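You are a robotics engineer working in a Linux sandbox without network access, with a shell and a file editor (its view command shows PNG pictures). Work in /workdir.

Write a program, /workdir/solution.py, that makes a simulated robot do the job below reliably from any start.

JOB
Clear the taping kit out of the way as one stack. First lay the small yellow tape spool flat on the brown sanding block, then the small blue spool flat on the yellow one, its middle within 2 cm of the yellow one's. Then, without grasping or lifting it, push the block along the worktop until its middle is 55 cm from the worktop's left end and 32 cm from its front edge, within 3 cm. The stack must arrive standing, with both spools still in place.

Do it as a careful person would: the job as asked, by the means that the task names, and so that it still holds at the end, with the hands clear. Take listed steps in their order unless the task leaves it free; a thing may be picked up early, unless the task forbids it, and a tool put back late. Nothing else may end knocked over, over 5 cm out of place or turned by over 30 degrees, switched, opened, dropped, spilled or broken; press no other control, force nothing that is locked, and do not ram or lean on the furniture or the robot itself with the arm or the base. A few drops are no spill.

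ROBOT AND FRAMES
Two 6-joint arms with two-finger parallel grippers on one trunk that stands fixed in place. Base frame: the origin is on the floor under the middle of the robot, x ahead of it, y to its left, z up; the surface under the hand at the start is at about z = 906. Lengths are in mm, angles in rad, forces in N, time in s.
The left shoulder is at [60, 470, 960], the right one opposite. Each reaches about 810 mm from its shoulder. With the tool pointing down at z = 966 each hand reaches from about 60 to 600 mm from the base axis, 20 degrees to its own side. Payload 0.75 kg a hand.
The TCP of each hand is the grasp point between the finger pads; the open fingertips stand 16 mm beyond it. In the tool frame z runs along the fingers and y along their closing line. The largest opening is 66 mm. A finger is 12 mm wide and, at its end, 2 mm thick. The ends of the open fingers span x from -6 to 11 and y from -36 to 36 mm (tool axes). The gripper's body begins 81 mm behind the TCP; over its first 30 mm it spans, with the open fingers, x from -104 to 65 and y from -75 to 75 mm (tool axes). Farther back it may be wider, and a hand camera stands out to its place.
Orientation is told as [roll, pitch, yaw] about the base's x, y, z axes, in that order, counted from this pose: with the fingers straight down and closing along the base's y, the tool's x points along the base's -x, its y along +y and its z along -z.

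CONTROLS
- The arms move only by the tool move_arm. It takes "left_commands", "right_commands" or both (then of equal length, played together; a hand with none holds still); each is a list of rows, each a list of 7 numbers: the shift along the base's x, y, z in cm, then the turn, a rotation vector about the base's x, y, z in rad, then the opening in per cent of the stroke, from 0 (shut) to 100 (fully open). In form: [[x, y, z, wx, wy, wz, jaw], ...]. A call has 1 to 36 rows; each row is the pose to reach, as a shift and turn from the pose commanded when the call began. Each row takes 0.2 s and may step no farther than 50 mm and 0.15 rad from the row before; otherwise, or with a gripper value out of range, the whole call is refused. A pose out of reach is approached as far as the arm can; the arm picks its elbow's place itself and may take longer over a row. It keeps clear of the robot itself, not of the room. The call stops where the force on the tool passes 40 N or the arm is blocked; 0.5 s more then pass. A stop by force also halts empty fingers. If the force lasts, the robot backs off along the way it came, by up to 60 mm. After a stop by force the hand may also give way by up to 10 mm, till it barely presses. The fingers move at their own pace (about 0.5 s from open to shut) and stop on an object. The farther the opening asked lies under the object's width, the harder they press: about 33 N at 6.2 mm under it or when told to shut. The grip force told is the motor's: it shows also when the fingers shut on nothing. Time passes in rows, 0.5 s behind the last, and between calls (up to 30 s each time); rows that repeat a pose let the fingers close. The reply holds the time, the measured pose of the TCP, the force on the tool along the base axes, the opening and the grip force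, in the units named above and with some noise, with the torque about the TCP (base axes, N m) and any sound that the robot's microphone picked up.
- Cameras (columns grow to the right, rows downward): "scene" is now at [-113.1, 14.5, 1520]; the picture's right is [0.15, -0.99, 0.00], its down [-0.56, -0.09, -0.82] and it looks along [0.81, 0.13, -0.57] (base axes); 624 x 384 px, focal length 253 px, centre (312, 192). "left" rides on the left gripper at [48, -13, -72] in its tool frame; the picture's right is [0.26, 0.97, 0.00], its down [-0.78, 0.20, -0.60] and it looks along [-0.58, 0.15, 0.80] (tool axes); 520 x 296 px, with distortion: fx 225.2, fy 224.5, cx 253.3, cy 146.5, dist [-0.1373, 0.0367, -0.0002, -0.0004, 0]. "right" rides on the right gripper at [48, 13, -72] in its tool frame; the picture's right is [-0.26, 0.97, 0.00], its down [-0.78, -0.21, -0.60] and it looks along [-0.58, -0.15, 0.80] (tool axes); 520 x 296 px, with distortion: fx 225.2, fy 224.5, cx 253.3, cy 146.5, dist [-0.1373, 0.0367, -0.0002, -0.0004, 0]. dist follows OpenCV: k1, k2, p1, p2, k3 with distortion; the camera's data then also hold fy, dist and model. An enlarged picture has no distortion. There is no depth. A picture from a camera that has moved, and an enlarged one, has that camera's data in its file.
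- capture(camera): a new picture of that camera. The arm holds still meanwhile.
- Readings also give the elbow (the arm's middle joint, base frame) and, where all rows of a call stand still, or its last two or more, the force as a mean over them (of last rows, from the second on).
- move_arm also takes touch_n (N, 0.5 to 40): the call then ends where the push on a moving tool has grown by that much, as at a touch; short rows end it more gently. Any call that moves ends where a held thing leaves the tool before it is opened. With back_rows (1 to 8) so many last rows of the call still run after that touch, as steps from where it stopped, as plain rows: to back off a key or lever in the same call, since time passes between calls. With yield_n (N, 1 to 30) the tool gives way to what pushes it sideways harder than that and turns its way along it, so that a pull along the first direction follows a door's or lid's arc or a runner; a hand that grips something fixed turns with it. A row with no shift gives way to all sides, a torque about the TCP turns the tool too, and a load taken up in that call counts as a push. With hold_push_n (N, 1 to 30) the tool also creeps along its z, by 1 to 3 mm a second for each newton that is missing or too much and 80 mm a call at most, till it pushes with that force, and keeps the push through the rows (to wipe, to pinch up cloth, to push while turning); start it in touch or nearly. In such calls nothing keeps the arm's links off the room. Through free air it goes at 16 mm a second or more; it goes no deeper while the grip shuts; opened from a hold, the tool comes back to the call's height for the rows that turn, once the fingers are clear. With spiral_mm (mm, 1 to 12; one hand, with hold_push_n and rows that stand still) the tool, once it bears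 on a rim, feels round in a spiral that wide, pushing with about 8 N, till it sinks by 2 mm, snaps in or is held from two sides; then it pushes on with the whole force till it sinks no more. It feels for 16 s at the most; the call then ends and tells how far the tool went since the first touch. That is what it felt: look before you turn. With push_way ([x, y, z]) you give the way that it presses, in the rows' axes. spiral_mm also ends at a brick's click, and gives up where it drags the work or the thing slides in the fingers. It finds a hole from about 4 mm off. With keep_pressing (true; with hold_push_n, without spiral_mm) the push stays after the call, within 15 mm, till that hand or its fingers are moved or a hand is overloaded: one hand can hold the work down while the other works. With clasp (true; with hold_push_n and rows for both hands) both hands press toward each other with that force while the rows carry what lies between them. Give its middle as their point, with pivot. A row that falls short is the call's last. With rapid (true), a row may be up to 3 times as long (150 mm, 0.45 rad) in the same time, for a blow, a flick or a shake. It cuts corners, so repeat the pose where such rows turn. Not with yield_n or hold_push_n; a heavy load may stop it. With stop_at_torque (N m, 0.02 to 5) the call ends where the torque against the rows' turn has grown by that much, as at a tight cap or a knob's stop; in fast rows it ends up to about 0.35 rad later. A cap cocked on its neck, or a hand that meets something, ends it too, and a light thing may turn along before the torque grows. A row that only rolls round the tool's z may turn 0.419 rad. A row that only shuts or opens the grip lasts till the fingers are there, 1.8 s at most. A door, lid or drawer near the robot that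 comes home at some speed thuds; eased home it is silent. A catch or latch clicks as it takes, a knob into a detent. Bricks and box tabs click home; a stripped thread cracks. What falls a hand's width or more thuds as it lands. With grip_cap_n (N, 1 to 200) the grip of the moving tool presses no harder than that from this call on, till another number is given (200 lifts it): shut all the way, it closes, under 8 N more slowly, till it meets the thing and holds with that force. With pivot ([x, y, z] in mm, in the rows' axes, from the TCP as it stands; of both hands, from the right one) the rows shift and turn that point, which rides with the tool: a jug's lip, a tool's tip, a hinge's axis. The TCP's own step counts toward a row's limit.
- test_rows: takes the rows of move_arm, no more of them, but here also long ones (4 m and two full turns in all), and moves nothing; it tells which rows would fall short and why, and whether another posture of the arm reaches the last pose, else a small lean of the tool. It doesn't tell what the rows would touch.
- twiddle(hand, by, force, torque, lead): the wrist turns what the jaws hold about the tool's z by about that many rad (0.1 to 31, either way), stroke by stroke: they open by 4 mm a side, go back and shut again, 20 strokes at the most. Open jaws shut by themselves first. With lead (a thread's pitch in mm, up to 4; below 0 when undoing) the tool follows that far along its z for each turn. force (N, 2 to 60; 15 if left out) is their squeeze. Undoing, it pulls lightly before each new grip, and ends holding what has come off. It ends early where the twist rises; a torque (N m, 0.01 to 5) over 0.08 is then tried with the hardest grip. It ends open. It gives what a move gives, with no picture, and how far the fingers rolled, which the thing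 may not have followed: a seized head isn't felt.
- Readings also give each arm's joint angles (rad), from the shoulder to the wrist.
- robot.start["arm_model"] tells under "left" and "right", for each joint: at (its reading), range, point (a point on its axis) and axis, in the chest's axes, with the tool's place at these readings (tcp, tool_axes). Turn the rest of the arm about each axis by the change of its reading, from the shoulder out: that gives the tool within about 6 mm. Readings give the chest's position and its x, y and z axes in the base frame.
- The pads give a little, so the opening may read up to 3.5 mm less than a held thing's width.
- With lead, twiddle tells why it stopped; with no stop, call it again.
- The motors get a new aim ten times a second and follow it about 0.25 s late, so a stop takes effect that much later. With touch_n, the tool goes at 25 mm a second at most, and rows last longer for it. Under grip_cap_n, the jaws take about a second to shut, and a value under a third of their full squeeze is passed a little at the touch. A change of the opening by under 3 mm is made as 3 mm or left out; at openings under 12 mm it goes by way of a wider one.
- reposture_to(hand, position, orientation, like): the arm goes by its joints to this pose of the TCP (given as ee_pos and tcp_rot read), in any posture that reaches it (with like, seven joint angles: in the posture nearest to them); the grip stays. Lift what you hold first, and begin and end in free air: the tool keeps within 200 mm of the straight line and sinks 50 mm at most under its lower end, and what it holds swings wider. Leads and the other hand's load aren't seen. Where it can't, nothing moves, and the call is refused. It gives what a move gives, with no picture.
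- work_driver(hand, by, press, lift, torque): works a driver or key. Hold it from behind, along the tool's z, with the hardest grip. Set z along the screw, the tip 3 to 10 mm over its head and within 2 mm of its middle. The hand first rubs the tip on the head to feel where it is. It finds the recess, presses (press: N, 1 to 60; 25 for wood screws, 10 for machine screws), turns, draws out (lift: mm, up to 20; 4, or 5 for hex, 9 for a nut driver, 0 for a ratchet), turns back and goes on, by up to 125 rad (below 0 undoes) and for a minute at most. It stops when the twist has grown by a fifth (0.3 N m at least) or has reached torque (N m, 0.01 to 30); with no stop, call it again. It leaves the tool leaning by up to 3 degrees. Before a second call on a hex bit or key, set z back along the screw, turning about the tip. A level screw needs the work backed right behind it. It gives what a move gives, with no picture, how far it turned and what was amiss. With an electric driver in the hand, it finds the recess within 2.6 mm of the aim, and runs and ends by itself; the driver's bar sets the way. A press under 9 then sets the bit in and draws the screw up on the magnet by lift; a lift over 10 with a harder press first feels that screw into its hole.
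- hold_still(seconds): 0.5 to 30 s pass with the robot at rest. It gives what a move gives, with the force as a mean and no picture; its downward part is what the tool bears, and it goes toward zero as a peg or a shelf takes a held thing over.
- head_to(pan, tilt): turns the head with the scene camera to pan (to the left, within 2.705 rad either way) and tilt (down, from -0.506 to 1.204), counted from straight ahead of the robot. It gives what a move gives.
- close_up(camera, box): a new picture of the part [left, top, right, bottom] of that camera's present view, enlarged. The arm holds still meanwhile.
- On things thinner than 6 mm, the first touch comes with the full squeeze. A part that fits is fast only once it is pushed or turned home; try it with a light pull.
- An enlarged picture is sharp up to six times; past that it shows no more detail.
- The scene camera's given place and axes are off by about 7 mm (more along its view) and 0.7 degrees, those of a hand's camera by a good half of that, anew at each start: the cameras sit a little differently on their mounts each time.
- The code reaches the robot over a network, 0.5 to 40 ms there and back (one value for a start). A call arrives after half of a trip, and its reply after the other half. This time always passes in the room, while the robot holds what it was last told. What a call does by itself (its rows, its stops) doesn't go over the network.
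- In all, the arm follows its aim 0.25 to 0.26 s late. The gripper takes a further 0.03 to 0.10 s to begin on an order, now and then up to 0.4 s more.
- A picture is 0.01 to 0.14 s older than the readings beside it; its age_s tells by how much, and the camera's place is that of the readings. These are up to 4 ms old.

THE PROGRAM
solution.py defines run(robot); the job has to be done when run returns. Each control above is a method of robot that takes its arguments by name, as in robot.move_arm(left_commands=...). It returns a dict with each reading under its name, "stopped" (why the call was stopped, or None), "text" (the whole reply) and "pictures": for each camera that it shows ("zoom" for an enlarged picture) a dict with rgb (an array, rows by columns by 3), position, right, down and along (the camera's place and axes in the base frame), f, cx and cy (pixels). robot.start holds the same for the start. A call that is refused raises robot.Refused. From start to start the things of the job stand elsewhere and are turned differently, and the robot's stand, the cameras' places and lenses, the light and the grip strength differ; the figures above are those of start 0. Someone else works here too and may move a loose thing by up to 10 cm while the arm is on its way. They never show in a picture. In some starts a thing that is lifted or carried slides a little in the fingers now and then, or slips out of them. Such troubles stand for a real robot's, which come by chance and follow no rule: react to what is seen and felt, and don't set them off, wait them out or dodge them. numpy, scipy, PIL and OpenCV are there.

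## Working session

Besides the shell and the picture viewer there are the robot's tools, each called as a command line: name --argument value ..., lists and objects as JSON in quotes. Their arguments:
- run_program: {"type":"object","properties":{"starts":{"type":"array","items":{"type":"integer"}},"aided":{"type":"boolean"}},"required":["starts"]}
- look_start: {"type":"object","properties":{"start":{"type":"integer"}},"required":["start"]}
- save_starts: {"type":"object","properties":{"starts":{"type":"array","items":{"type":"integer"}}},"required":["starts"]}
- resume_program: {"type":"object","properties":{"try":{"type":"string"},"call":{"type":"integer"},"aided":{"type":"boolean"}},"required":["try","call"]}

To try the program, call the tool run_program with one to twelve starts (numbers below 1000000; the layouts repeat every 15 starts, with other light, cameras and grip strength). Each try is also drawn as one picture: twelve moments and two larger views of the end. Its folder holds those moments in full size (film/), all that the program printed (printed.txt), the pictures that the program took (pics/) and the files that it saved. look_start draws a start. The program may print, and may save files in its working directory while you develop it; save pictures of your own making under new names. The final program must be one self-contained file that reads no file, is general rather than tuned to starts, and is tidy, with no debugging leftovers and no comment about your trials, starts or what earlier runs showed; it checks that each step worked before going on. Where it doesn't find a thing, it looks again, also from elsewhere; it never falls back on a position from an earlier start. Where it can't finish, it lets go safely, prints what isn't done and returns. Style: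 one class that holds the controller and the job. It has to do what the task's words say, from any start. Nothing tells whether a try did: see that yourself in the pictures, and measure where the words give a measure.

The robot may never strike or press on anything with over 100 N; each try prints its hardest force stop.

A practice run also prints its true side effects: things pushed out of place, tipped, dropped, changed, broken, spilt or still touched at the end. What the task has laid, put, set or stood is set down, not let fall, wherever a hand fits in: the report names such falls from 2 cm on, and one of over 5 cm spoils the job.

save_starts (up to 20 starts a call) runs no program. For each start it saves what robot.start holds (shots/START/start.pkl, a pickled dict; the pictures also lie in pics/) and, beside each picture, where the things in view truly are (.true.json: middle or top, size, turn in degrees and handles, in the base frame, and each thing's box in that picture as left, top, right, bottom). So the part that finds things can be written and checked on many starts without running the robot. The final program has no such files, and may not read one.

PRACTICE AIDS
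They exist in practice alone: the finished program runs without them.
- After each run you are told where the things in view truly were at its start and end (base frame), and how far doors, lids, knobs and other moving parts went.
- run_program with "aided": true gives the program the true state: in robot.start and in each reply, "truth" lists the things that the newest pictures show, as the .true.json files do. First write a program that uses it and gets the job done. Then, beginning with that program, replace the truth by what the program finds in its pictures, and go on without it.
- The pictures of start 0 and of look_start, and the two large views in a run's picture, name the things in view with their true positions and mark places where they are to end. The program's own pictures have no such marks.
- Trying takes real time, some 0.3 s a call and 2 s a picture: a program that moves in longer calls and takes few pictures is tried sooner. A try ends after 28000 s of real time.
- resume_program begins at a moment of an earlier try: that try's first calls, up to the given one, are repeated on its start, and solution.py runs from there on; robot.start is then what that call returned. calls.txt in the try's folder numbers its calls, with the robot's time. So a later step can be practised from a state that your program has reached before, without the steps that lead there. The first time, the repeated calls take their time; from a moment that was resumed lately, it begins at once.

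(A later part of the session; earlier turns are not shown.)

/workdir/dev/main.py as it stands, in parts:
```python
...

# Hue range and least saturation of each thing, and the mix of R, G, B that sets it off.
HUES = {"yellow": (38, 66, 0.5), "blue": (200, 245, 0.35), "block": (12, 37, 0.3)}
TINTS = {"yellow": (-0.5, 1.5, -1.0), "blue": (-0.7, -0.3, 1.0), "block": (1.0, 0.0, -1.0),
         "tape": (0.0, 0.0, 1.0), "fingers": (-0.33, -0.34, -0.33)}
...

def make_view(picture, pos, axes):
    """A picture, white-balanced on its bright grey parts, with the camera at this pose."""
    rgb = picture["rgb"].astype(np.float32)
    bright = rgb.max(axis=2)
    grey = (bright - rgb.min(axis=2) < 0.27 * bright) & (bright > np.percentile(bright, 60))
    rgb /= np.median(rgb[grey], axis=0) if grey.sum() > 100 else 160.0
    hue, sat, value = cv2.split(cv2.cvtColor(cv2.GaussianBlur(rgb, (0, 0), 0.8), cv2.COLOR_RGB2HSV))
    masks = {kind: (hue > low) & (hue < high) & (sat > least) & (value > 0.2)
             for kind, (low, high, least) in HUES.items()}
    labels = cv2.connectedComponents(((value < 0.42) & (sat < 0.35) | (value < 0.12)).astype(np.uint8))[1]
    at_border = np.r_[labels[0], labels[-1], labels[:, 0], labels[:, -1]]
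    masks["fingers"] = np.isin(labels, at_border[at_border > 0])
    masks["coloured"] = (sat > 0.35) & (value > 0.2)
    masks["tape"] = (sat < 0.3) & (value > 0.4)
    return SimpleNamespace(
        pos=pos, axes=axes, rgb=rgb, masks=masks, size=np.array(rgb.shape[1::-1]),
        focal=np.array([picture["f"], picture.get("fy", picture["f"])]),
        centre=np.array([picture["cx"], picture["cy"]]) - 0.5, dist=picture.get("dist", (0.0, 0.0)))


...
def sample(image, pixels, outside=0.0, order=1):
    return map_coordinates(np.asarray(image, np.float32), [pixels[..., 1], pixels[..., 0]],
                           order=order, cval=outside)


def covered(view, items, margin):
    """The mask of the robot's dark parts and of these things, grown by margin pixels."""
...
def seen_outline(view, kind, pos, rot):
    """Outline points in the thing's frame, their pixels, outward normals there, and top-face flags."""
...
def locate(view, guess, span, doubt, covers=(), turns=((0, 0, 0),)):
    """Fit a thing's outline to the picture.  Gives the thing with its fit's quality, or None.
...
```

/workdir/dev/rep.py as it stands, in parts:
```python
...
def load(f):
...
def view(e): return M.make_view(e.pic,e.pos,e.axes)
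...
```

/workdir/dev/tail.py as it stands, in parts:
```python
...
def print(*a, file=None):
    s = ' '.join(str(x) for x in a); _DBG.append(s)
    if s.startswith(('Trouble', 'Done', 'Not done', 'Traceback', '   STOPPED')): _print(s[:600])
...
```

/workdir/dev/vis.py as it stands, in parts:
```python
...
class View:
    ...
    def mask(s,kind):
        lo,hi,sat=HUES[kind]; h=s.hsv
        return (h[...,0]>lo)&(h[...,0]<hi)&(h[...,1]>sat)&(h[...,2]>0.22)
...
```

```bash
cd /workdir; head -60 runs/012_start40/debug.txt | cut -c1-220; echo; head -110 runs/012_start41/debug.txt | cut -c1-220
```

```text
      truth 1 [('thread', [461.0, -113.0, 913.0], 0, ''), ('sandin', [400.0, 100.0, 921.0], 0, -90.0), ('thread', [281.0, 158.0, 913.0], 0, '')]
     glide 1 left to [ 230.  470. 1120.] len 311 err [ 0.9 -1.6  0.4] rot 0.3 F 13 open 65.9
     glide 2 right to [ 230. -470. 1120.] len 245 err [-1.1 -0.6 -0.1] rot 0.3 F 11 open 65.9
> survey call 2 t 7.7
   locate block pic5 span 22: [393.   93.5 923.2] d [18.9  2.1 -7.8] tilt [0.1 0.1] yaw 89.4 q 1.00
   locate block pic8 span 22: [392.5  90.4 924.2] d [18.1  0.9 -6.8] tilt [0.3 0.2] yaw 89.4 q 1.00
   goal [549.1  96.6 906. ] yaw -0.49
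> look call 8 t 10.2
   locate blue pic10 span 36: [283.4 151.6 918.8] d [  9.7   2.8 -12.2] tilt [0.6 0. ] yaw 21.3 q 0.99
   locate yellow pic11 span 36: [ 463.2 -122.5  917.2] d [ 15.6  -3.5 -13.8] tilt [ 0.4 -0.3] yaw 155.1 q 0.99
   locate block pic12 span 22: [400.6  92.2 935. ] d [ 9.  -0.3  4. ] tilt [0.1 0. ] yaw 89.4 q 1.00
   things {'blue': [282.2, 151.3, 920.5], 'yellow': [460.0, -121.6, 920.5], 'block': [399.7, 92.1, 936.0]} to go [149.4   4.5]
> take call 12 t 10.2 right yellow yaw 15 pitch 0.60
     glide 13 right to [ 402.8 -137.2 1003.6] len 394 err [ 0.6 -2.2 -4.7] rot 0.9 F 15 open 65.9
   locate fingers pic14 span 15: [-2.1  1.5  6.6] d [-2.1  1.5  6.6] tilt [ 0. -0.] yaw -0.0 q 1.00
   locate yellow pic14 span 42: [ 464.8 -114.3  923. ] d [4.9 7.4 2.5] tilt [-0.6  1.1] yaw 155.1 q 1.00
     glide 15 right to [ 432.3 -121.4  967.2] len 47 err [0.8 0.2 0.7] rot 0.4 F 16 open 65.9
   locate yellow pic16 span 14: [ 463.4 -111.5  922.3] d [-0.6  1.3 -0.5] tilt [-0.1  0. ] yaw 155.1 q 1.00
     glide 17 right to [ 448.1 -115.6  941.6] len 31 err [-0.2 -0.  -0.1] rot 0.4 F 14 open 65.9
   locate yellow pic18 span 8: [ 462.9 -110.7  921.9] d [-0.3  0.7 -0.3] tilt [-0.2 -0.1] yaw 155.1 q 0.98
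     glide 19 right to [ 462.9 -110.7  918.3] len 28 err [ 0.2 -0.   0.6] rot 0.4 F 15 open 65.9
   locate yellow pic20 span 6: None
Trouble: the hand does not see the yellow thing where it was.
     glide 21 right to [ 423.4 -122.2 1001. ] len 92 err [ 0.7  0.1 -0.2] rot 0.3 F 8 open 65.9
     glide 22 right to [ 230. -470. 1120.] len 416 err [-2.   3.   5.6] rot 0.8 F 11 open 65.9
> look call 22 t 29.2
   locate blue pic24 span 36: [283.4 151.6 918.8] d [  9.7   2.8 -12.2] tilt [0.6 0.1] yaw 21.3 q 1.00
   locate yellow pic25 span 36: [ 463.6 -122.6  916.9] d [ 15.9  -3.6 -14.1] tilt [ 0.3 -0.2] yaw 155.1 q 0.99
   locate block pic26 span 22: [400.5  92.2 935.2] d [ 8.9 -0.1  4.2] tilt [ 0.1 -0. ] yaw 89.5 q 1.00
   things {'blue': [282.2, 151.3, 920.5], 'yellow': [460.0, -121.7, 920.5], 'block': [399.8, 92.1, 936.0]} to go [149.4   4.5]
> take call 26 t 29.2 right yellow yaw 15 pitch 0.60
     glide 27 right to [ 402.8 -137.3 1003.6] len 393 err [ 1.3 -2.2 -6. ] rot 1.0 F 15 open 65.9
   locate yellow pic28 span 42: [ 464.1 -112.3  922.3] d [4.1 9.4 1.8] tilt [0.2 0.2] yaw 155.1 q 1.00
     glide 29 right to [ 432.7 -120.7  967.1] len 46 err [-0.3 -0.7 -0.6] rot 0.2 F 16 open 65.9
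   locate yellow pic30 span 14: [ 463.6 -111.6  922.1] d [-0.8  0.5 -0.5] tilt [-0.3 -0.1] yaw 155.1 q 1.00
     glide 31 right to [ 448.2 -115.8  941.4] len 30 err [1.3 0.9 2.9] rot 0.9 F 8 open 65.9
     glide 32 right to [ 448.2 -115.8  941.4] len 3 err [ 0.3 -1.5 -0.9] rot 0.3 F 13 open 65.9
     glide 33 right to [ 448.2 -115.8  941.4] len 2 err [-1.   0.2 -0.7] rot 0.6 F 18 open 65.9
   locate yellow pic34 span 8: [ 462.5 -110.8  922.1] d [-0.8  0.8  0.1] tilt [-0.  -0.1] yaw 155.1 q 0.99
     glide 35 right to [ 462.5 -110.8  918.5] len 27 err [-0.6 -0.5 -1.4] rot 0.3 F 16 open 65.9
   locate yellow pic36 span 6: None
Trouble: the hand does not see the yellow thing where it was.
     glide 37 right to [ 421.4 -122.3 1001. ] len 94 err [ 0.3  1.7 -0.4] rot 0.5 F 10 open 65.9
     glide 38 right to [ 230. -470. 1120.] len 416 err [-0.2  2.2  5.9] rot 1.1 F 9 open 65.9
> look call 38 t 49.7
   locate blue pic40 span 36: [283.4 151.6 918.8] d [  9.7   2.8 -12.2] tilt [0.6 0.1] yaw 21.3 q 1.00
   locate yellow pic41 span 36: [ 463.8 -122.6  916.7] d [ 15.2  -5.1 -14.3] tilt [ 0.4 -0.2] yaw 92.4 q 1.00
   locate block pic42 span 22: [400.5  92.2 935.2] d [ 9.  -0.3  4.2] tilt [0.1 0. ] yaw 89.4 q 1.00
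   things {'blue': [282.2, 151.3, 920.5], 'yellow': [460.0, -121.6, 920.5], 'block': [399.8, 92.1, 936.0]} to go [149.4   4.5]
> take call 42 t 49.7 right yellow yaw 15 pitch 0.60
     glide 43 right to [ 402.8 -137.3 1003.6] len 393 err [ 0.6 -3.1 -5.4] rot 1.5 F 15 open 65.9
   locate yellow pic44 span 42: [ 464.4 -112.4  922.3] d [4.4 9.2 1.8] tilt [0.3 0.1] yaw 92.4 q 1.00
     glide 45 right to [ 433.1 -120.9  967.1] len 47 err [0.8 0.6 0.8] rot 0.4 F 11 open 65.9
   locate yellow pic46 span 14: [ 463.4 -111.4  922.7] d [-1.3  0.8  0.1] tilt [-0.2 -0.1] yaw 92.4 q 1.00
     glide 47 right to [ 448.1 -115.7  942. ] len 30 err [-1.6 -1.6  0.5] rot 0.3 F 14 open 65.9
     glide 48 right to [ 448.1 -115.7  942. ] len 2 err [ 0.8  0.1 -1.3] rot 0.5 F 18 open 65.9
     glide 49 right to [ 448.1 -115.7  942. ] len 2 err [ 0.4  0.3 -0.4] rot 0.3 F 13 open 65.9
   locate yellow pic50 span 8: [ 462.7 -110.9  922. ] d [-0.6  0.6 -0.5] tilt [0.1 0. ] yaw 92.4 q 0.99
     glide 51 right to [ 462.7 -110.9  918.5] len 27 err [ 0.5 -0.4  1.5] rot 0.3 F 15 open 65.9
   locate yellow pic52 span 6: None

      truth 1 [('thread', [408.0, -74.0, 913.0], 0, ''), ('sandin', [500.0, 150.0, 921.0], 0, -90.0), ('thread', [401.0, 173.0, 913.0], 0, '')]
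     glide 1 left to [ 230.  470. 1120.] len 251 err [ 0.  -1.9  0.7] rot 0.2 F 14 open 65.9
     glide 2 right to [ 230. -470. 1120.] len 399 err [-0.9 -0.1  0.8] rot 0.2 F 7 open 65.9
> survey call 2 t 8.5
   locate block pic5 span 22: [499.6 159.8 942.3] d [ 3.   0.1 11.3] tilt [-0.   0.2] yaw 90.1 q 1.00
   locate block pic8 span 22: [498.  158.6 943.1] d [ 2.5 -0.3 12.1] tilt [0.  0.2] yaw 90.2 q 1.00
   goal [648.2 168.  906. ] yaw 0.23
> look call 8 t 11.3
   locate blue pic10 span 36: [402.1 184.3 919.9] d [ 11.6   3.6 -11.1] tilt [0.7 0.1] yaw 113.8 q 1.00
   locate yellow pic11 span 36: [410.6 -64.1 919.1] d [ 12.5  -2.6 -11.9] tilt [ 0.2 -0.2] yaw 85.8 q 0.99
   locate block pic12 span 22: [499.8 161.4 935.8] d [10.2  1.2  4.8] tilt [-0.1  0. ] yaw 90.1 q 1.00
   things {'blue': [401.5, 184.1, 920.5], 'yellow': [409.3, -63.9, 920.5], 'block': [499.6, 161.4, 936.0]} to go [148.6   6.7]
Trouble INJECTED stale 0 ['yellow'] [-69.   4.   0.]
> take call 12 t 11.3 left yellow yaw -62 pitch 0.42
     glide 13 left to [ 320.5  -22.  1012.5] len 511 err [ 1.7  2.6 -3.1] rot 0.4 F 23 open 65.9
   locate fingers pic14 span 15: [ 1.3 -1.8 -3.2] d [ 1.3 -1.8 -3.2] tilt [ 0. -0.] yaw -0.0 q 0.98
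   locate yellow pic14 span 42: [405.6 -76.5 921.1] d [ 65.1 -16.7   0.6] tilt [3.1 2.9] yaw 85.9 q 0.95
     glide 15 left to [400.3 -53.1 967.1] len 95 err [-0.1 -0.3 -2.3] rot 0.4 F 12 open 65.9
   locate yellow pic16 span 14: [408.6 -75.7 925. ] d [-1.7 -3.7  2. ] tilt [-0.3  0.3] yaw 85.8 q 0.99
     glide 17 left to [403.7 -66.4 944. ] len 25 err [-1.8  0.2  0.1] rot 0.1 F 30 open 65.9
     glide 18 left to [403.7 -66.4 944. ] len 2 err [-0.1 -0.6 -0.2] rot 0.2 F 15 open 65.9
   locate yellow pic19 span 8: [407.8 -75.1 925.3] d [-0.6  0.4  0.4] tilt [-0.1  0. ] yaw 85.8 q 0.99
     glide 20 left to [407.8 -75.1 921.4] len 24 err [ 1.9 -0.3  0.9] rot 0.2 F 33 open 65.9
     glide 21 left to [407.8 -75.1 921.4] len 2 err [ 0.8 -0.4 -0.6] rot 0.1 F 36 open 65.9
   locate yellow pic22 span 6: [407.4 -75.2 925.5] d [-0.4 -0.   0.3] tilt [ 0.1 -0.1] yaw 85.8 q 0.94
      truth 23 [('thread', [408.0, -74.0, 914.0], 0, ''), ('sandin', [500.0, 150.0, 921.0], 0, -90.0), ('thread', [401.0, 173.0, 913.0], 0, '')]
      truth 24 [('thread', [407.0, -74.0, 928.0], 0, ''), ('sandin', [500.0, 150.0, 921.0], 0, -90.0), ('thread', [401.0, 173.0, 913.0], 0, '')]
     glide 24 left to [408.6 -75.6 938.8] len 18 err [-0.9  0.4 -3.5] rot 0.2 F 13 open 52.8
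   locate yellow pic25 span 8: [406.4 -75.2 940.1] d [ 0.2 -0.5 -0.4] tilt [-0.3  0.1] yaw 85.7 q 0.92
> lay_on call 25 t 30.3 left block yaw -35 pitch 0.42
      truth 26 [('thread', [492.0, 42.0, 934.0], 0, ''), ('sandin', [500.0, 150.0, 921.0], 0, -90.0), ('thread', [401.0, 173.0, 913.0], 0, '')]
     glide 26 left to [492.6  42.6 939.4] len 145 err [ 0.2 -0.7  0.8] rot 0.3 F 31 open 52.8
      truth 27 [('thread', [493.0, 43.0, 957.0], 0, ''), ('sandin', [500.0, 150.0, 921.0], 0, -90.0), ('thread', [401.0, 173.0, 913.0], 0, '')]
     glide 27 left to [492.6  42.6 964.4] len 24 err [ 0.7  0.6 -0.8] rot 0.3 F 10 open 52.8
   locate yellow pic28 span 8: [492.3  43.2 968.4] d [-0.1  0.1  0. ] tilt [-0.2  0.4] yaw 99.9 q 0.91
      truth 29 [('thread', [566.0, 146.0, 958.0], 0, ''), ('sandin', [500.0, 150.0, 921.0], 0, -90.0), ('thread', [401.0, 173.0, 913.0], 0, '')]
     glide 29 left to [566.9 145.7 964.4] len 126 err [0.  0.6 0.4] rot 0.3 F 1 open 52.8
   locate yellow pic30 span 8: [565.9 146.3 969.4] d [ 0.1 -0.1 -0.1] tilt [-0.3  0.1] yaw 113.0 q 0.84
   locate block pic30 span 18: None
Trouble: the hand does not see the block thing where it was.
> put_aside call 30 t 37.9 left
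      truth 32 [('thread', [566.0, 146.0, 968.0], 0, ''), ('sandin', [500.0, 150.0, 921.0], 0, -90.0), ('thread', [401.0, 173.0, 913.0], 0, '')]
     glide 32 left to [566.9 146.4 974.8] len 10 err [-0.7 -0.5 -0.2] rot 0.3 F 13 open 52.8
> lay_down call 32 t 40.1 left worktop yaw -14 pitch 0.42
   locate yellow pic33 span 8: [565.4 146.1 979.1] d [-0.   0.1  0. ] tilt [-0.1  0.3] yaw 112.9 q 0.89
      truth 34 [('thread', [694.0, 313.0, 970.0], 1, ''), ('sandin', [500.0, 150.0, 921.0], 0, -90.0), ('thread', [401.0, 173.0, 913.0], 0, '')]
     glide 34 left to [697.2 314.6 974.8] len 214 err [-1.3 -0.1  1.8] rot 0.4 F 13 open 52.8
   locate yellow pic35 span 8: [695.  314.5 981. ] d [ 0.2 -0.1 -0.2] tilt [-0.8 -0.2] yaw 134.0 q 0.79
      truth 36 [('thread', [696.0, 314.0, 950.0], 1, ''), ('sandin', [500.0, 150.0, 921.0], 0, -90.0), ('thread', [401.0, 173.0, 913.0], 0, '')]
   STOPPED 36 stopped in row 6 (left hand): the force on the tool passed its limit at 40 N (the readings are from after the stop); the commanded pose is now the measured one
     glide 36 left to [697.  314.6 933.6] len 43 err [ 0.9  0.9 22.4] rot 0.5 F 34 open 52.8
Trouble: the left arm stopped: stopped in row 6 (left hand): the force on the tool passed its limit at 40 N (the readings are from after the stop); the commanded pose is now the measured one.
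> put_aside call 36 t 46.0 left
      truth 38 [('thread', [697.0, 313.0, 950.0], 0, ''), ('sandin', [500.0, 150.0, 921.0], 0, -90.0), ('thread', [401.0, 173.0, 913.0], 0, '')]
     glide 38 left to [698.1 315.4 966.5] len 10 err [  0.6  -0.6 -10. ] rot 0.8 F 36 open 52.8
> lay_down call 38 t 48.1 left worktop yaw -14 pitch 0.43
   locate yellow pic39 span 8: [698.  315.  961.1] d [ 0.  0. -0.] tilt [-0.1  0. ] yaw 133.9 q 0.83
      truth 40 [('thread', [696.0, 312.0, 954.0], 1, ''), ('sandin', [500.0, 150.0, 921.0], 0, -90.0), ('thread', [401.0, 173.0, 913.0], 0, '')]
   STOPPED 40 stopped in row 3 (left hand): the force on the tool passed its limit at 40 N (the readings are from after the stop); the commanded pose is now the measured one
     glide 40 left to [697.  314.6 956.8] len 2 err [ 0.3 -0.6  3. ] rot 0.4 F 33 open 52.8
Trouble: the left arm stopped: stopped in row 3 (left hand): the force on the tool passed its limit at 40 N (the readings are from after the stop); the commanded pose is now the measured one.
> put_aside call 40 t 49.4 left
      truth 42 [('thread', [695.0, 313.0, 954.0], 1, ''), ('sandin', [500.0, 150.0, 921.0], 0, -90.0), ('thread', [401.0, 173.0, 913.0], 0, '')]
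     glide 42 left to [697.4 314.1 970.3] len 10 err [-0.3 -0.1 -9.7] rot 1.1 F 32 open 52.8
> lay_down call 42 t 51.5 left worktop yaw -14 pitch 0.42
   locate yellow pic43 span 8: [696.2 313.9 965.2] d [-0.2  0.1  0.2] tilt [ 0.4 -0.3] yaw 134.0 q 0.79
      truth 44 [('thread', [696.0, 313.0, 954.0], 0, ''), ('sandin', [500.0, 150.0, 921.0], 0, -90.0), ('thread', [401.0, 173.0, 913.0], 0, '')]
   STOPPED 44 stopped in row 3 (left hand): the force on the tool passed its limit at 40 N (the readings are from after the stop); the commanded pose is now the measured one
     glide 44 left to [697.2 314.6 960.5] len 1 err [ 0.3 -0.3 -0.4] rot 0.3 F 31 open 52.8
Trouble: the left arm stopped: stopped in row 3 (left hand): the force on the tool passed its limit at 40 N (the readings are from after the stop); the commanded pose is now the measured one.
> put_aside call 44 t 53.1 left
      truth 46 [('thread', [695.0, 312.0, 959.0], 0, ''), ('sandin', [500.0, 150.0, 921.0], 0, -90.0), ('thread', [401.0, 173.0, 913.0], 0, '')]
     glide 46 left to [697.5 314.3 970.3] len 10 err [ 0.4 -0.5 -5. ] rot 0.4 F 28 open 52.8
> lay_down call 46 t 55.2 left worktop yaw -14 pitch 0.42
   locate yellow pic47 span 8: [697.3 313.8 969.9] d [ 0.1 -0.1 -0. ] tilt [0.  0.1] yaw 134.0 q 0.75
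      truth 48 [('thread', [695.0, 315.0, 954.0], 2, ''), ('sandin', [500.0, 150.0, 921.0], 0, -90.0), ('thread', [401.0, 173.0, 913.0], 0, '')]
   STOPPED 48 stopped in row 3 (left hand): the force on the tool passed its limit at 40 N (the readings are from after the stop); the commanded pose is now the measured one
     glide 48 left to [697.1 314.6 965.4] len 1 err [-0.5  1.4 -1. ] rot 0.6 F 29 open 52.2
Trouble: the left arm stopped: stopped in row 3 (left hand): the force on the tool passed its limit at 40 N (the readings are from after the stop); the commanded pose is now the measured one.
> put_aside call 48 t 56.8 left
      truth 49 [('thread', [695.0, 315.0, 955.0], 2, ''), ('sandin', [500.0, 150.0, 921.0], 0, -90.0), ('thread', [401.0, 173.0, 913.0], 0, '')]
      truth 50 [('thread', [694.0, 315.0, 958.0], 1, ''), ('sandin', [500.0, 150.0, 921.0], 0, -90.0), ('thread', [401.0, 173.0, 913.0], 0, '')]
     glide 50 left to [696.6 316.  974.6] len 10 err [-0.3  0.1 -7. ] rot 0.6 F 30 open 52.2
> lay_down call 50 t 58.9 left worktop yaw -14 pitch 0.41
   locate yellow pic51 span 8: [695.3 316.1 968.4] d [-0.3  0.1 -4. ] tilt [-1.5 -0. ] yaw 134.3 q 0.87
      truth 52 [('thread', [694.0, 314.0, 941.0], 0, ''), ('sandin', [500.0, 150.0, 921.0], 0, -90.0), ('thread', [401.0, 173.0, 913.0], 0, '')]
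     glide 52 left to [697.2 314.6 972.3] len 5 err [ -0.    0.4 -20.5] rot 2.0 F 24 open 52.2
   locate yellow pic53 span 8: [696.2 315.  951.6] d [ 0.2  0.  -0.3] tilt [0. 0.] yaw 134.3 q 0.89
      truth 54 [('thread', [696.0, 312.0, 954.0], 4, ''), ('sandin', [500.0, 150.0, 921.0], 0, -90.0), ('thread', [401.0, 173.0, 913.0], 0, '')]
   STOPPED 54 stopped in row 4 (left hand): the force on the tool passed its limit at 40 N (the readings are from after the stop); the commanded pose is now the measured one
     glide 54 left to [697.  314.6 938.5] len 13 err [-0.1 -0.6 25.5] rot 1.8 F 36 open 52.2
Trouble: the left arm stopped: stopped in row 4 (left hand): the force on the tool passed its limit at 40 N (the readings are from after the stop); the commanded pose is now the measured one.
> put_aside call 54 t 61.8 left
      truth 56 [('thread', [695.0, 312.0, 951.0], 2, ''), ('sandin', [500.0, 150.0, 921.0], 0, -90.0), ('thread', [401.0, 173.0, 913.0], 0, '')]
     glide 56 left to [697.  314.1 974.4] len 10 err [ -0.7  -0.4 -13.1] rot 1.2 F 5 open 52.2
> lay_down call 56 t 63.9 left worktop yaw -14 pitch 0.45
   locate yellow pic57 span 8: [695.4 313.8 961.5] d [-0.1 -0.   0.1] tilt [-2.4  0.5] yaw 134.0 q 0.87
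      truth 58 [('thread', [696.0, 313.0, 955.0], 3, ''), ('sandin', [500.0, 150.0, 921.0], 0, -90.0), ('thread', [401.0, 173.0, 913.0], 0, '')]
   STOPPED 58 stopped in row 3 (left hand): the force on the tool passed its limit at 40 N (the readings are from after the stop); the commanded pose is now the measured one
     glide 58 left to [696.9 314.6 961.7] len 1 err [0.7 0.3 2.9] rot 0.4 F 32 open 52.2
Trouble: the left arm stopped: stopped in row 3 (left hand): the force on the tool passed its limit at 40 N (the readings are from after the stop); the commanded pose is now the measured one.
> put_aside call 58 t 65.1 left
      truth 60 [('thread', [696.0, 313.0, 954.0], 2, ''), ('sandin', [500.0, 150.0, 921.0], 0, -90.0), ('thread', [401.0, 173.0, 913.0], 0, '')]
     glide 60 left to [697.6 314.9 974.7] len 10 err [  0.2  -0.2 -11.1] rot 0.7 F 26 open 52.2
> lay_down call 60 t 67.2 left worktop yaw -14 pitch 0.44
   locate yellow pic61 span 8: [696.9 314.8 964.4] d [-0.3  0.   0.3] tilt [-2.3  0.4] yaw 133.9 q 0.86
      truth 62 [('thread', [696.0, 312.0, 961.0], 3, ''), ('sandin', [500.0, 150.0, 921.0], 0, -90.0), ('thread', [401.0, 173.0, 913.0], 0, '')]
   STOPPED 62 stopped in row 3 (left hand): the force on the tool passed its limit at 40 N (the readings are from after the stop); the commanded pose is now the measured one
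     glide 62 left to [697.2 314.6 963.6] len 1 err [-0.2 -0.8  7.6] rot 0.1 F 36 open 52.2
Trouble: the left arm stopped: stopped in row 3 (left hand): the force on the tool passed its limit at 40 N (the readings are from after the stop); the commanded pose is now the measured one.
```

View /workdir/runs/012_start41/film.png

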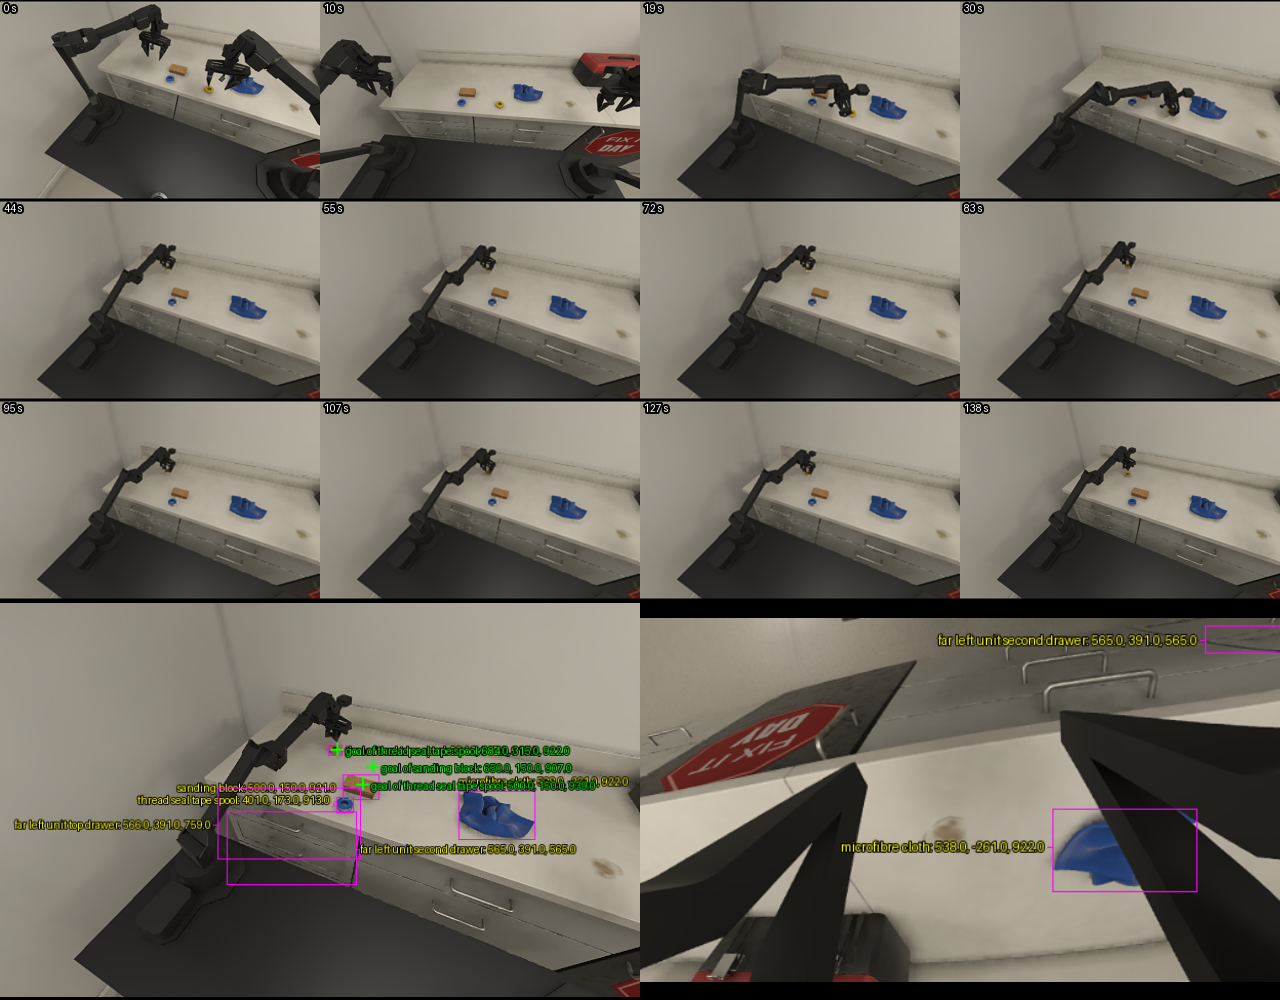

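```bash
cd /workdir/dev; cat show.py; cat rep.py; python show.py 012_start40:20:yellow 012_start40:18:yellow
```

```text
import sys
from rep import *
ims=[]
for a in sys.argv[1:]:
    run,n,kind=a.split(':'); L,E=load(f'../runs/{run}/log.pkl')
    e=[e for e in E if e.n==int(n) and e.guess.kind==kind][-1]
    im=draw(e,[(e.found,(255,0,0))]+([(e.guess,(0,255,0))] if e.found is None or np.linalg.norm(e.found.pos-e.guess.pos)>6 else []),780/e.pic['rgb'].shape[1])[:444]
    cv2.putText(im,a+(' q%.2f'%e.found.quality if e.found else ' None'),(5,435),0,.55,(255,255,0),1); ims.append(im)
if len(ims)%2: ims.append(ims[0]*0)
Image.fromarray(np.vstack([np.hstack(ims[i:i+2]) for i in range(0,len(ims),2)])).save('a.png')
import pickle,numpy as np,cv2,main as M
from types import SimpleNamespace as NS
from PIL import Image
np.set_printoptions(precision=1,suppress=True,linewidth=200)
def load(f):
    L=pickle.load(open(f,'rb'))
    P={e[1]:e for e in L if e[0] in('close_up','capture')}
    out=[]
    for e in L:
        if e[0]=='locate':
            _,n,pos,axes,guess,span,doubt,covers,turns,found=e
            out.append(NS(n=n,pic=list(P[n][3]['pictures'].values())[0],cam=list(P[n][3]['pictures'])[0],pos=pos,axes=axes,guess=NS(**guess),span=span,doubt=doubt,covers=[NS(**c) for c in covers],turns=turns,found=found and NS(**found),truth=P[n][3].get('truth')))
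    return L,out
def view(e): return M.make_view(e.pic,e.pos,e.axes)
def draw(e,items,scale=2):
    v=view(e); im=cv2.resize(e.pic['rgb'],None,fx=scale,fy=scale,interpolation=cv2.INTER_CUBIC)
    for it,col in items:
        if it is None: continue
        px=M.seen_outline(v,it.kind,it.pos,it.rot)[1]
        for p in px: cv2.circle(im,tuple(int(c) for c in ((p+.5)*scale-.5).round()),1,col,-1)
    return im
```

View /workdir/dev/a.png

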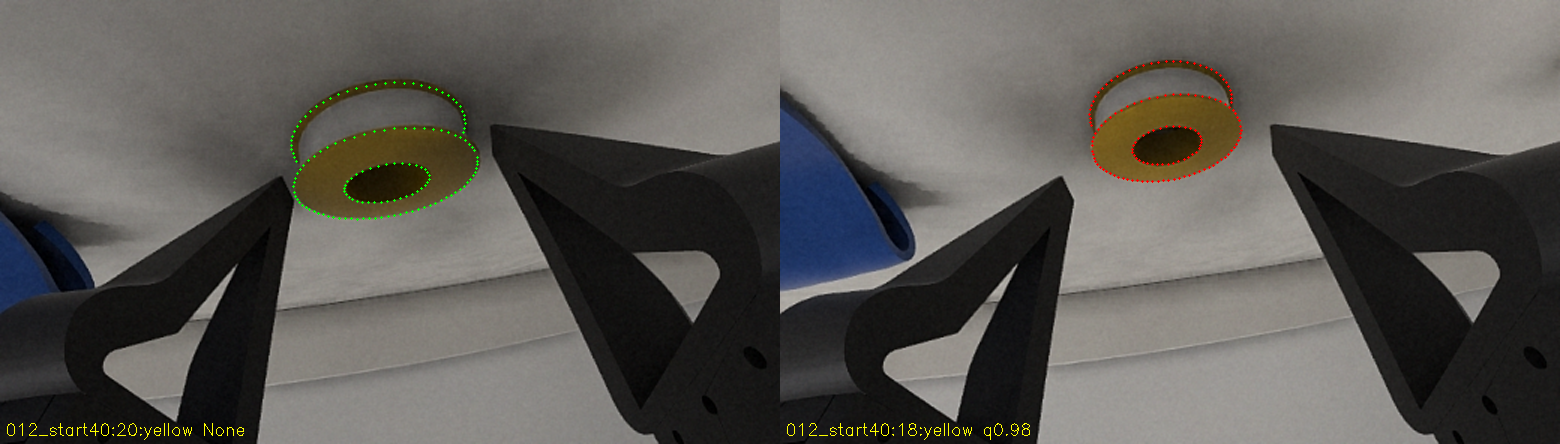

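```bash
cd /workdir/dev; cat > t40.py <<'EOF'
from rep import *
L,E=load('../runs/012_start40/log.pkl')
for n in (18,20):
    e=[e for e in E if e.n==n][-1]; v=view(e)
    hsv=cv2.cvtColor(cv2.GaussianBlur(v.rgb,(0,0),0.8),cv2.COLOR_RGB2HSV)
    pts,px,nr,main=M.seen_outline(v,'yellow',e.guess.pos,e.guess.rot)
    q=(px-2.5*nr)[:72:3]
    for i,name in enumerate('hsv'): print(name,np.array([M.sample(hsv[...,i],q)*(1 if i==0 else 100)]).round())
    print('fingers',M.sample(v.masks['fingers'],q))
EOF
python t40.py
cat > hues.py <<'EOF'
"""hue/sat/value inside the outlines over all logged fits"""
import glob,sys
from rep import *
rows={k:[] for k in('yellow','blue','block')}
for f in sorted(sum([glob.glob(f'../runs/{p}_start*/log.pkl') for p in sys.argv[1:]],[])):
    L,E=load(f)
    for e in E[:70]:
        it=e.found
        if it is None or it.kind not in rows: continue
        v=view(e); hsv=cv2.cvtColor(cv2.GaussianBlur(v.rgb,(0,0),0.8),cv2.COLOR_RGB2HSV)
        pts,px,nr,main=M.seen_outline(v,it.kind,it.pos,it.rot)
        if it.kind!='block': px,nr=px[:72],nr[:72]
        q=px-2.5*nr; hid=M.covered(v,e.covers,3); ok=M.sample(hid,q,1.0)<0.01
        if ok.sum()<10: continue
        h,s,val=[M.sample(hsv[...,i],q[ok],order=0) for i in range(3)]
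        rows[it.kind].append((*np.percentile(h,[10,50,90]),*np.percentile(s,[10,50])*100,*np.percentile(val,[10,50])*100,e.cam in('left','right'),int(f.split('start')[1].split('/')[0]),e.n))
for k,r in rows.items():
    r=np.array(r)
    for hand in(0,1):
        a=r[r[:,7]==hand]; print(k,'hand' if hand else 'head',len(a))
        print(np.percentile(a[:,:7],[0,1,10,50,90,99,100],axis=0).round())
pickle.dump(rows,open('hues.pkl','wb'))
EOF
python hues.py 010 011 012
```

```text
h [[43. 45. 44. 45. 44. 44. 44. 45. 44. 43. 43. 42. 43. 43. 43. 42. 42. 43. 42. 43. 42. 44. 43. 44.]]
s [[74. 75. 75. 75. 74. 74. 68. 65. 56. 55. 57. 55. 58. 57. 57. 58. 56. 56. 59. 62. 64. 67. 70. 72.]]
v [[65. 74. 76. 75. 79. 77. 79. 79. 76. 76. 76. 79. 82. 83. 81. 78. 76. 70. 69. 66. 66. 63. 62. 64.]]
fingers [0. 0. 0. 0. 0. 0. 0. 0. 0. 0. 0. 0. 0. 0. 0. 0. 0. 0. 0. 0. 0. 0. 0. 0.]
h [[45. 45. 45. 45. 43. 44. 44. 43. 43. 42. 42. 42. 42. 40. 41. 40. 42. 40. 43. 41. 42. 44. 42. 43.]]
s [[69. 71. 72. 72. 73. 72. 64. 60. 48. 46. 45. 44. 44. 43. 43. 43. 43. 44. 43. 45. 46. 50. 54. 60.]]
v [[60. 67. 63. 66. 68. 65. 60. 62. 59. 60. 68. 72. 73. 75. 77. 76. 74. 71. 68. 61. 54. 48. 47. 48.]]
fingers [0. 0. 0. 0. 0. 0. 0. 0. 0. 0. 0. 0. 0. 0. 0. 0. 0. 0. 0. 0. 0. 0. 0. 0.]
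yellow head 91
[[44. 44. 45. 73. 75. 82. 89.]
 [44. 44. 45. 73. 76. 82. 91.]
 [44. 45. 45. 74. 76. 89. 92.]
 [45. 45. 46. 77. 79. 90. 94.]
 [45. 46. 46. 78. 80. 92. 95.]
 [46. 46. 47. 80. 82. 94. 96.]
 [46. 46. 47. 80. 82. 94. 97.]]
yellow hand 434
[[ 40.  41.  44.  38.  54.  34.  58.]
 [ 41.  43.  44.  46.  58.  38.  59.]
 [ 42.  44.  45.  55.  65.  42.  62.]
 [ 43.  45.  46.  65.  74.  56.  68.]
 [ 45.  45.  46.  72.  79.  85.  93.]
 [ 46.  46.  47.  75.  83.  94.  99.]
 [ 46.  46.  47.  78.  85.  96. 100.]]
blue head 173
[[218. 219. 219.  64.  68.  75.  79.]
 [218. 219. 219.  64.  68.  76.  79.]
 [218. 219. 220.  66.  69.  77.  81.]
 [219. 219. 220.  69.  71.  81.  85.]
 [219. 220. 221.  71.  72.  83.  86.]
 [220. 220. 221.  72.  73.  84.  87.]
 [220. 220. 222.  72.  73.  84.  88.]]
blue hand 266
[[217. 219. 220.  42.  56.  37.  51.]
 [217. 219. 220.  44.  58.  38.  52.]
 [218. 219. 220.  52.  60.  41.  56.]
 [218. 220. 221.  58.  66.  52.  61.]
 [219. 221. 222.  66.  70.  73.  85.]
 [219. 221. 223.  69.  73.  83.  90.]
 [220. 222. 223.  70.  74.  86.  91.]]
block head 236
[[25. 29. 30. 41. 44. 38. 44.]
 [25. 29. 30. 41. 44. 39. 46.]
 [26. 29. 30. 42. 45. 41. 50.]
 [27. 29. 31. 43. 46. 44. 63.]
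 [27. 30. 31. 44. 48. 45. 72.]
 [28. 30. 32. 45. 49. 46. 74.]
 [28. 30. 32. 45. 50. 47. 74.]]
block hand 294
[[ 25.  27.  30.   3.  42.  30.  40.]
 [ 26.  28.  30.  37.  43.  36.  47.]
 [ 26.  28.  30.  42.  45.  39.  52.]
 [ 27.  29.  31.  43.  47.  45.  56.]
 [ 27.  30.  32.  45.  48.  51.  59.]
 [ 29.  30.  32.  46.  49.  55.  83.]
 [ 30.  31. 150.  47.  49.  82.  84.]]
```

```bash
cd /workdir/dev; cp main.py main_011.py; python - <<'EOF'
s=open('main.py').read()
s=s.replace('''# Hue range and least saturation of each thing, and the mix of R, G, B that sets it off.
HUES = {"yellow": (38, 66, 0.5), "blue": (200, 245, 0.35), "block": (12, 37, 0.3)}
''','''# Hue range and least saturation of each thing and of a sheen on it, and the mix of R, G, B that sets it off.
HUES = {"yellow": (36, 66, 0.48), "blue": (200, 245, 0.35), "block": (12, 36, 0.3)}
SHEEN = 0.25
''')
s=s.replace('''    masks = {kind: (hue > low) & (hue < high) & (sat > least) & (value > 0.2)
             for kind, (low, high, least) in HUES.items()}
    labels = cv2.connectedComponents(((value < 0.42) & (sat < 0.35) | (value < 0.12)).astype(np.uint8))[1]
    at_border = np.r_[labels[0], labels[-1], labels[:, 0], labels[:, -1]]
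    masks["fingers"] = np.isin(labels, at_border[at_border > 0])
''','''    masks = {kind: touching((hue > low) & (hue < high) & (sat > SHEEN) & (value > 0.2), sat > least)
             for kind, (low, high, least) in HUES.items()}
    border = np.pad(np.zeros(np.subtract(hue.shape, 2), bool), 1, constant_values=True)
    masks["fingers"] = touching((value < 0.42) & (sat < 0.35) | (value < 0.12), border)
''')
s=s.replace('''def make_view(picture, pos, axes):''','''def touching(mask, seeds):
    """The connected parts of the mask that hold a seed."""
    labels = cv2.connectedComponents(mask.astype(np.uint8))[1]
    return np.isin(labels, labels[mask & seeds])


def make_view(picture, pos, axes):''')
open('main.py','w').write(s)
EOF
cat > regress.py <<'EOF'
import glob,sys
from rep import *
from multiprocessing import Pool
def one(f):
    L,E=load(f); out=[]
    for e in E[:80]:
        if e.guess.kind=='fingers' and 0: continue
        n=M.locate(view(e),e.guess,e.span,e.doubt,e.covers,e.turns)
        out.append((f.split('/')[2],e.n,e.guess.kind,e.cam in('left','right'),e.found and e.found.quality,n and n.quality,np.linalg.norm(n.pos-e.found.pos) if n and e.found else None))
    return out
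if __name__=='__main__':
    fs=sorted(sum([glob.glob(f'../runs/{p}_start*/log.pkl') for p in sys.argv[1:]],[]))
    R=sum(Pool(2).map(one,fs),[])
    for r in R:
        if (r[4] is None)!=(r[5] is None) or (r[6] or 0)>(1.5 if r[3] else 3) or (r[5] and r[5]<0.75): print(r)
    for k in('yellow','blue','block','tape','fingers'):
        for h in(0,1):
            a=np.array([r[4:] for r in R if r[2]==k and r[3]==h and r[6] is not None],float)
            if len(a): print(k,h,len(a),*[f'{x:.2f}' for x in (*np.percentile(a[:,0],[0,5,50]),*np.percentile(a[:,1],[0,5,50]),*np.percentile(a[:,2],[50,95,100]))])
EOF
time python regress.py 010 011 012
```

```text
multiprocessing.pool.RemoteTraceback: 
"""
Traceback (most recent call last):
  File "/workdir/dev/regress.py", line 8, in one
    n=M.locate(view(e),e.guess,e.span,e.doubt,e.covers,e.turns)
  File "/workdir/dev/main.py", line 327, in locate
    stiffness = 1 / np.r_[np.repeat(doubt, (2, 1, 2, 1)), 0.4] ** 2
                          ~~~~~~~~~^^^^^^^^^^^^^^^^^^^^^
ValueError: operands could not be broadcast together with shape (3,) (4,)
"""

The above exception was the direct cause of the following exception:

Traceback (most recent call last):
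  File "/workdir/dev/regress.py", line 13, in <module>
    R=sum(Pool(2).map(one,fs),[])
          ~~~~~~~~~~~^^^^^^^^
ValueError: operands could not be broadcast together with shape (3,) (4,)

real	0m42.022s
user	1m8.538s
sys	0m1.787s
```

```bash
cd /workdir/dev; time python regress.py 011 012; cat > shifts.py <<'EOF'
"""the hand's first sightings against the head's positions"""
import glob,sys,re,numpy as np
rows=[]
for f in sorted(sum([glob.glob(f'../runs/{p}_start*/debug.txt') for p in sys.argv[1:]],[])):
    seen=set(); out=[]; arm=None
    for l in open(f):
        m=re.match(r'\s+glide \d+ (\w+)',l)
        if m: arm=m[1]
        m=re.match(r'\s+locate (\w+) pic\d+ span (42|40|18): \[.*?\] d \[(.*?)\]',l)
        if m and not (m[2]=='18' and m[1]!='block'):
            d=np.array(m[3].split(),float); out.append(f"{arm[0]}{m[1][0]}{m[2]}{'' if arm in seen else '*'}:{np.hypot(*d[:2]):.0f}/{d[2]:.0f}"); seen.add(arm)
    print(f.split('/')[2],' '.join(out[:8]))
EOF
python shifts.py 009 010 011
```

```text
('011_start26', 28, 'yellow', True, np.float64(0.6592592592592592), np.float64(0.6666666666666666), np.float64(0.00853843869028923))
('011_start26', 30, 'yellow', True, np.float64(0.7111111111111111), np.float64(0.7111111111111111), np.float64(0.0))
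('011_start26', 32, 'yellow', True, np.float64(0.7481481481481481), np.float64(0.7481481481481481), np.float64(0.03729940424451627))
('012_start32', 68, 'block', True, np.float64(0.8181818181818182), np.float64(0.7391304347826086), np.float64(5.212099580885725))
('012_start32', 86, 'block', True, None, np.float64(0.9813084112149533), None)
('012_start35', 26, 'yellow', True, np.float64(0.6190476190476191), np.float64(0.746031746031746), np.float64(0.018244558095219708))
('012_start36', 28, 'yellow', True, np.float64(0.7377049180327869), np.float64(0.7377049180327869), np.float64(0.0))
('012_start38', 14, 'yellow', True, np.float64(0.9844961240310077), None, None)
('012_start38', 53, 'yellow', True, np.float64(0.7086614173228346), np.float64(0.7086614173228346), np.float64(0.0011027815943379453))
('012_start40', 20, 'yellow', True, None, np.float64(0.8549618320610687), None)
('012_start40', 36, 'yellow', True, None, np.float64(0.8333333333333334), None)
('012_start40', 52, 'yellow', True, None, np.float64(0.8153846153846154), None)
('012_start40', 66, 'yellow', True, None, np.float64(0.8188976377952756), None)
('012_start40', 81, 'yellow', True, None, np.float64(0.8345864661654135), None)
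('012_start40', 95, 'yellow', True, None, np.float64(0.8275862068965517), None)
('012_start40', 111, 'yellow', True, None, np.float64(0.8), None)
('012_start40', 125, 'yellow', True, None, np.float64(0.8482758620689655), None)
('012_start40', 139, 'yellow', True, None, np.float64(0.7730496453900709), None)
('012_start40', 153, 'yellow', True, None, np.float64(0.8321678321678322), None)
('012_start40', 167, 'yellow', True, None, np.float64(0.8142857142857143), None)
yellow 0 65 0.97 0.99 0.99 0.97 0.99 0.99 0.00 0.00 0.00
yellow 1 306 0.62 0.79 0.96 0.67 0.81 0.97 0.00 0.02 0.56
blue 0 134 0.85 0.95 0.99 0.85 0.95 0.99 0.00 0.00 0.00
blue 1 179 0.83 0.93 0.98 0.83 0.93 0.98 0.00 0.00 0.00
block 0 177 0.92 0.93 1.00 0.93 0.93 1.00 0.00 0.00 0.09
block 1 188 0.76 0.90 0.98 0.74 0.90 0.98 0.00 0.01 5.21
tape 0 68 0.88 0.94 1.00 0.88 0.94 1.00 0.00 0.00 0.00
fingers 1 33 0.89 0.96 1.00 0.89 0.96 1.00 0.00 0.00 0.00
010_start10 ry42*:7/-3 ly42*:19/8 lb42:4/-2 lb40:15/-2
010_start11 ly42*:4/4 lb42:14/-1 lb40:8/-6
010_start12 ry42*:14/-1 ly42*:6/-4 ly42:29/8 lb42:5/1 lb40:3/4
010_start13 ry42*:9/-8 ly42*:9/-6 lb42:2/1 lb40:5/6
010_start14 ry42*:9/-2 ly42*:19/-3 lb42:7/1 lb40:6/7
010_start15 ry42*:10/-3 ly42*:15/3 lb42:18/5 lb40:12/-8
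010_start16 ry42*:6/-3 lb42*:8/1 rb42:6/1 rb40:17/-4
010_start17 ly42*:20/4 lb42:3/-1 lb40:7/-2
010_start18 ly42*:5/-2 lb42:2/1 lb40:4/2
010_start19 ly42*:17/5 lb42:8/-2 lb40:6/3
011_start20 ry42*:11/-1 ly42*:6/-4 lb18:0/0 lb42:2/0 lb18:1/-0 lb40:4/4
011_start21 ly42*:12/-8 lb18:1/0 lb42:2/4 lb18:3/-1 lb40:10/5
011_start22 ry42*:10/1 rb18:1/0 rb42:2/2 rb18:4/-0 rb40:6/-5
011_start23 ry42*:7/-4 ly42*:10/1 lb18:0/0 lb42:1/0 lb18:1/-0 lb40:3/-4
011_start24 ry42*:6/-0 rb18:3/0 rb42:4/-0 rb18:2/-1 rb40:4/-4
011_start25 ry42*:14/-2 ly42*:25/5 lb18:4/-0 lb42:3/-1 lb18:3/0 lb40:10/-2
011_start26 ly42*:7/4 lb18:1/-2 lb42:4/-3 lb18:0/-0 lb40:6/-6
011_start27 ry42*:7/-2 ly42*:5/-3 lb18:2/-0 lb42:3/-0 lb18:3/-1 lb40:5/4
011_start28 ry42*:2/-7 ly42*:17/-4 lb18:3/-0 lb42:10/0 lb18:8/-1 lb40:13/4
011_start29 ry42*:24/-2 ly42*:14/-5 lb18:2/0 lb42:4/1 lb18:4/-1 lb40:10/7
011_start30 ry42*:8/-2 ly42*:13/2 lb18:4/-2 lb42:8/-3 lb18:3/1 lb40:14/-6
011_start31 ry42*:14/-2 rb18:1/1 lb42*:11/1 rb42:3/1 rb18:4/-2 rb40:9/-9
real	0m44.451s
user	1m16.651s
sys	0m1.707s
```

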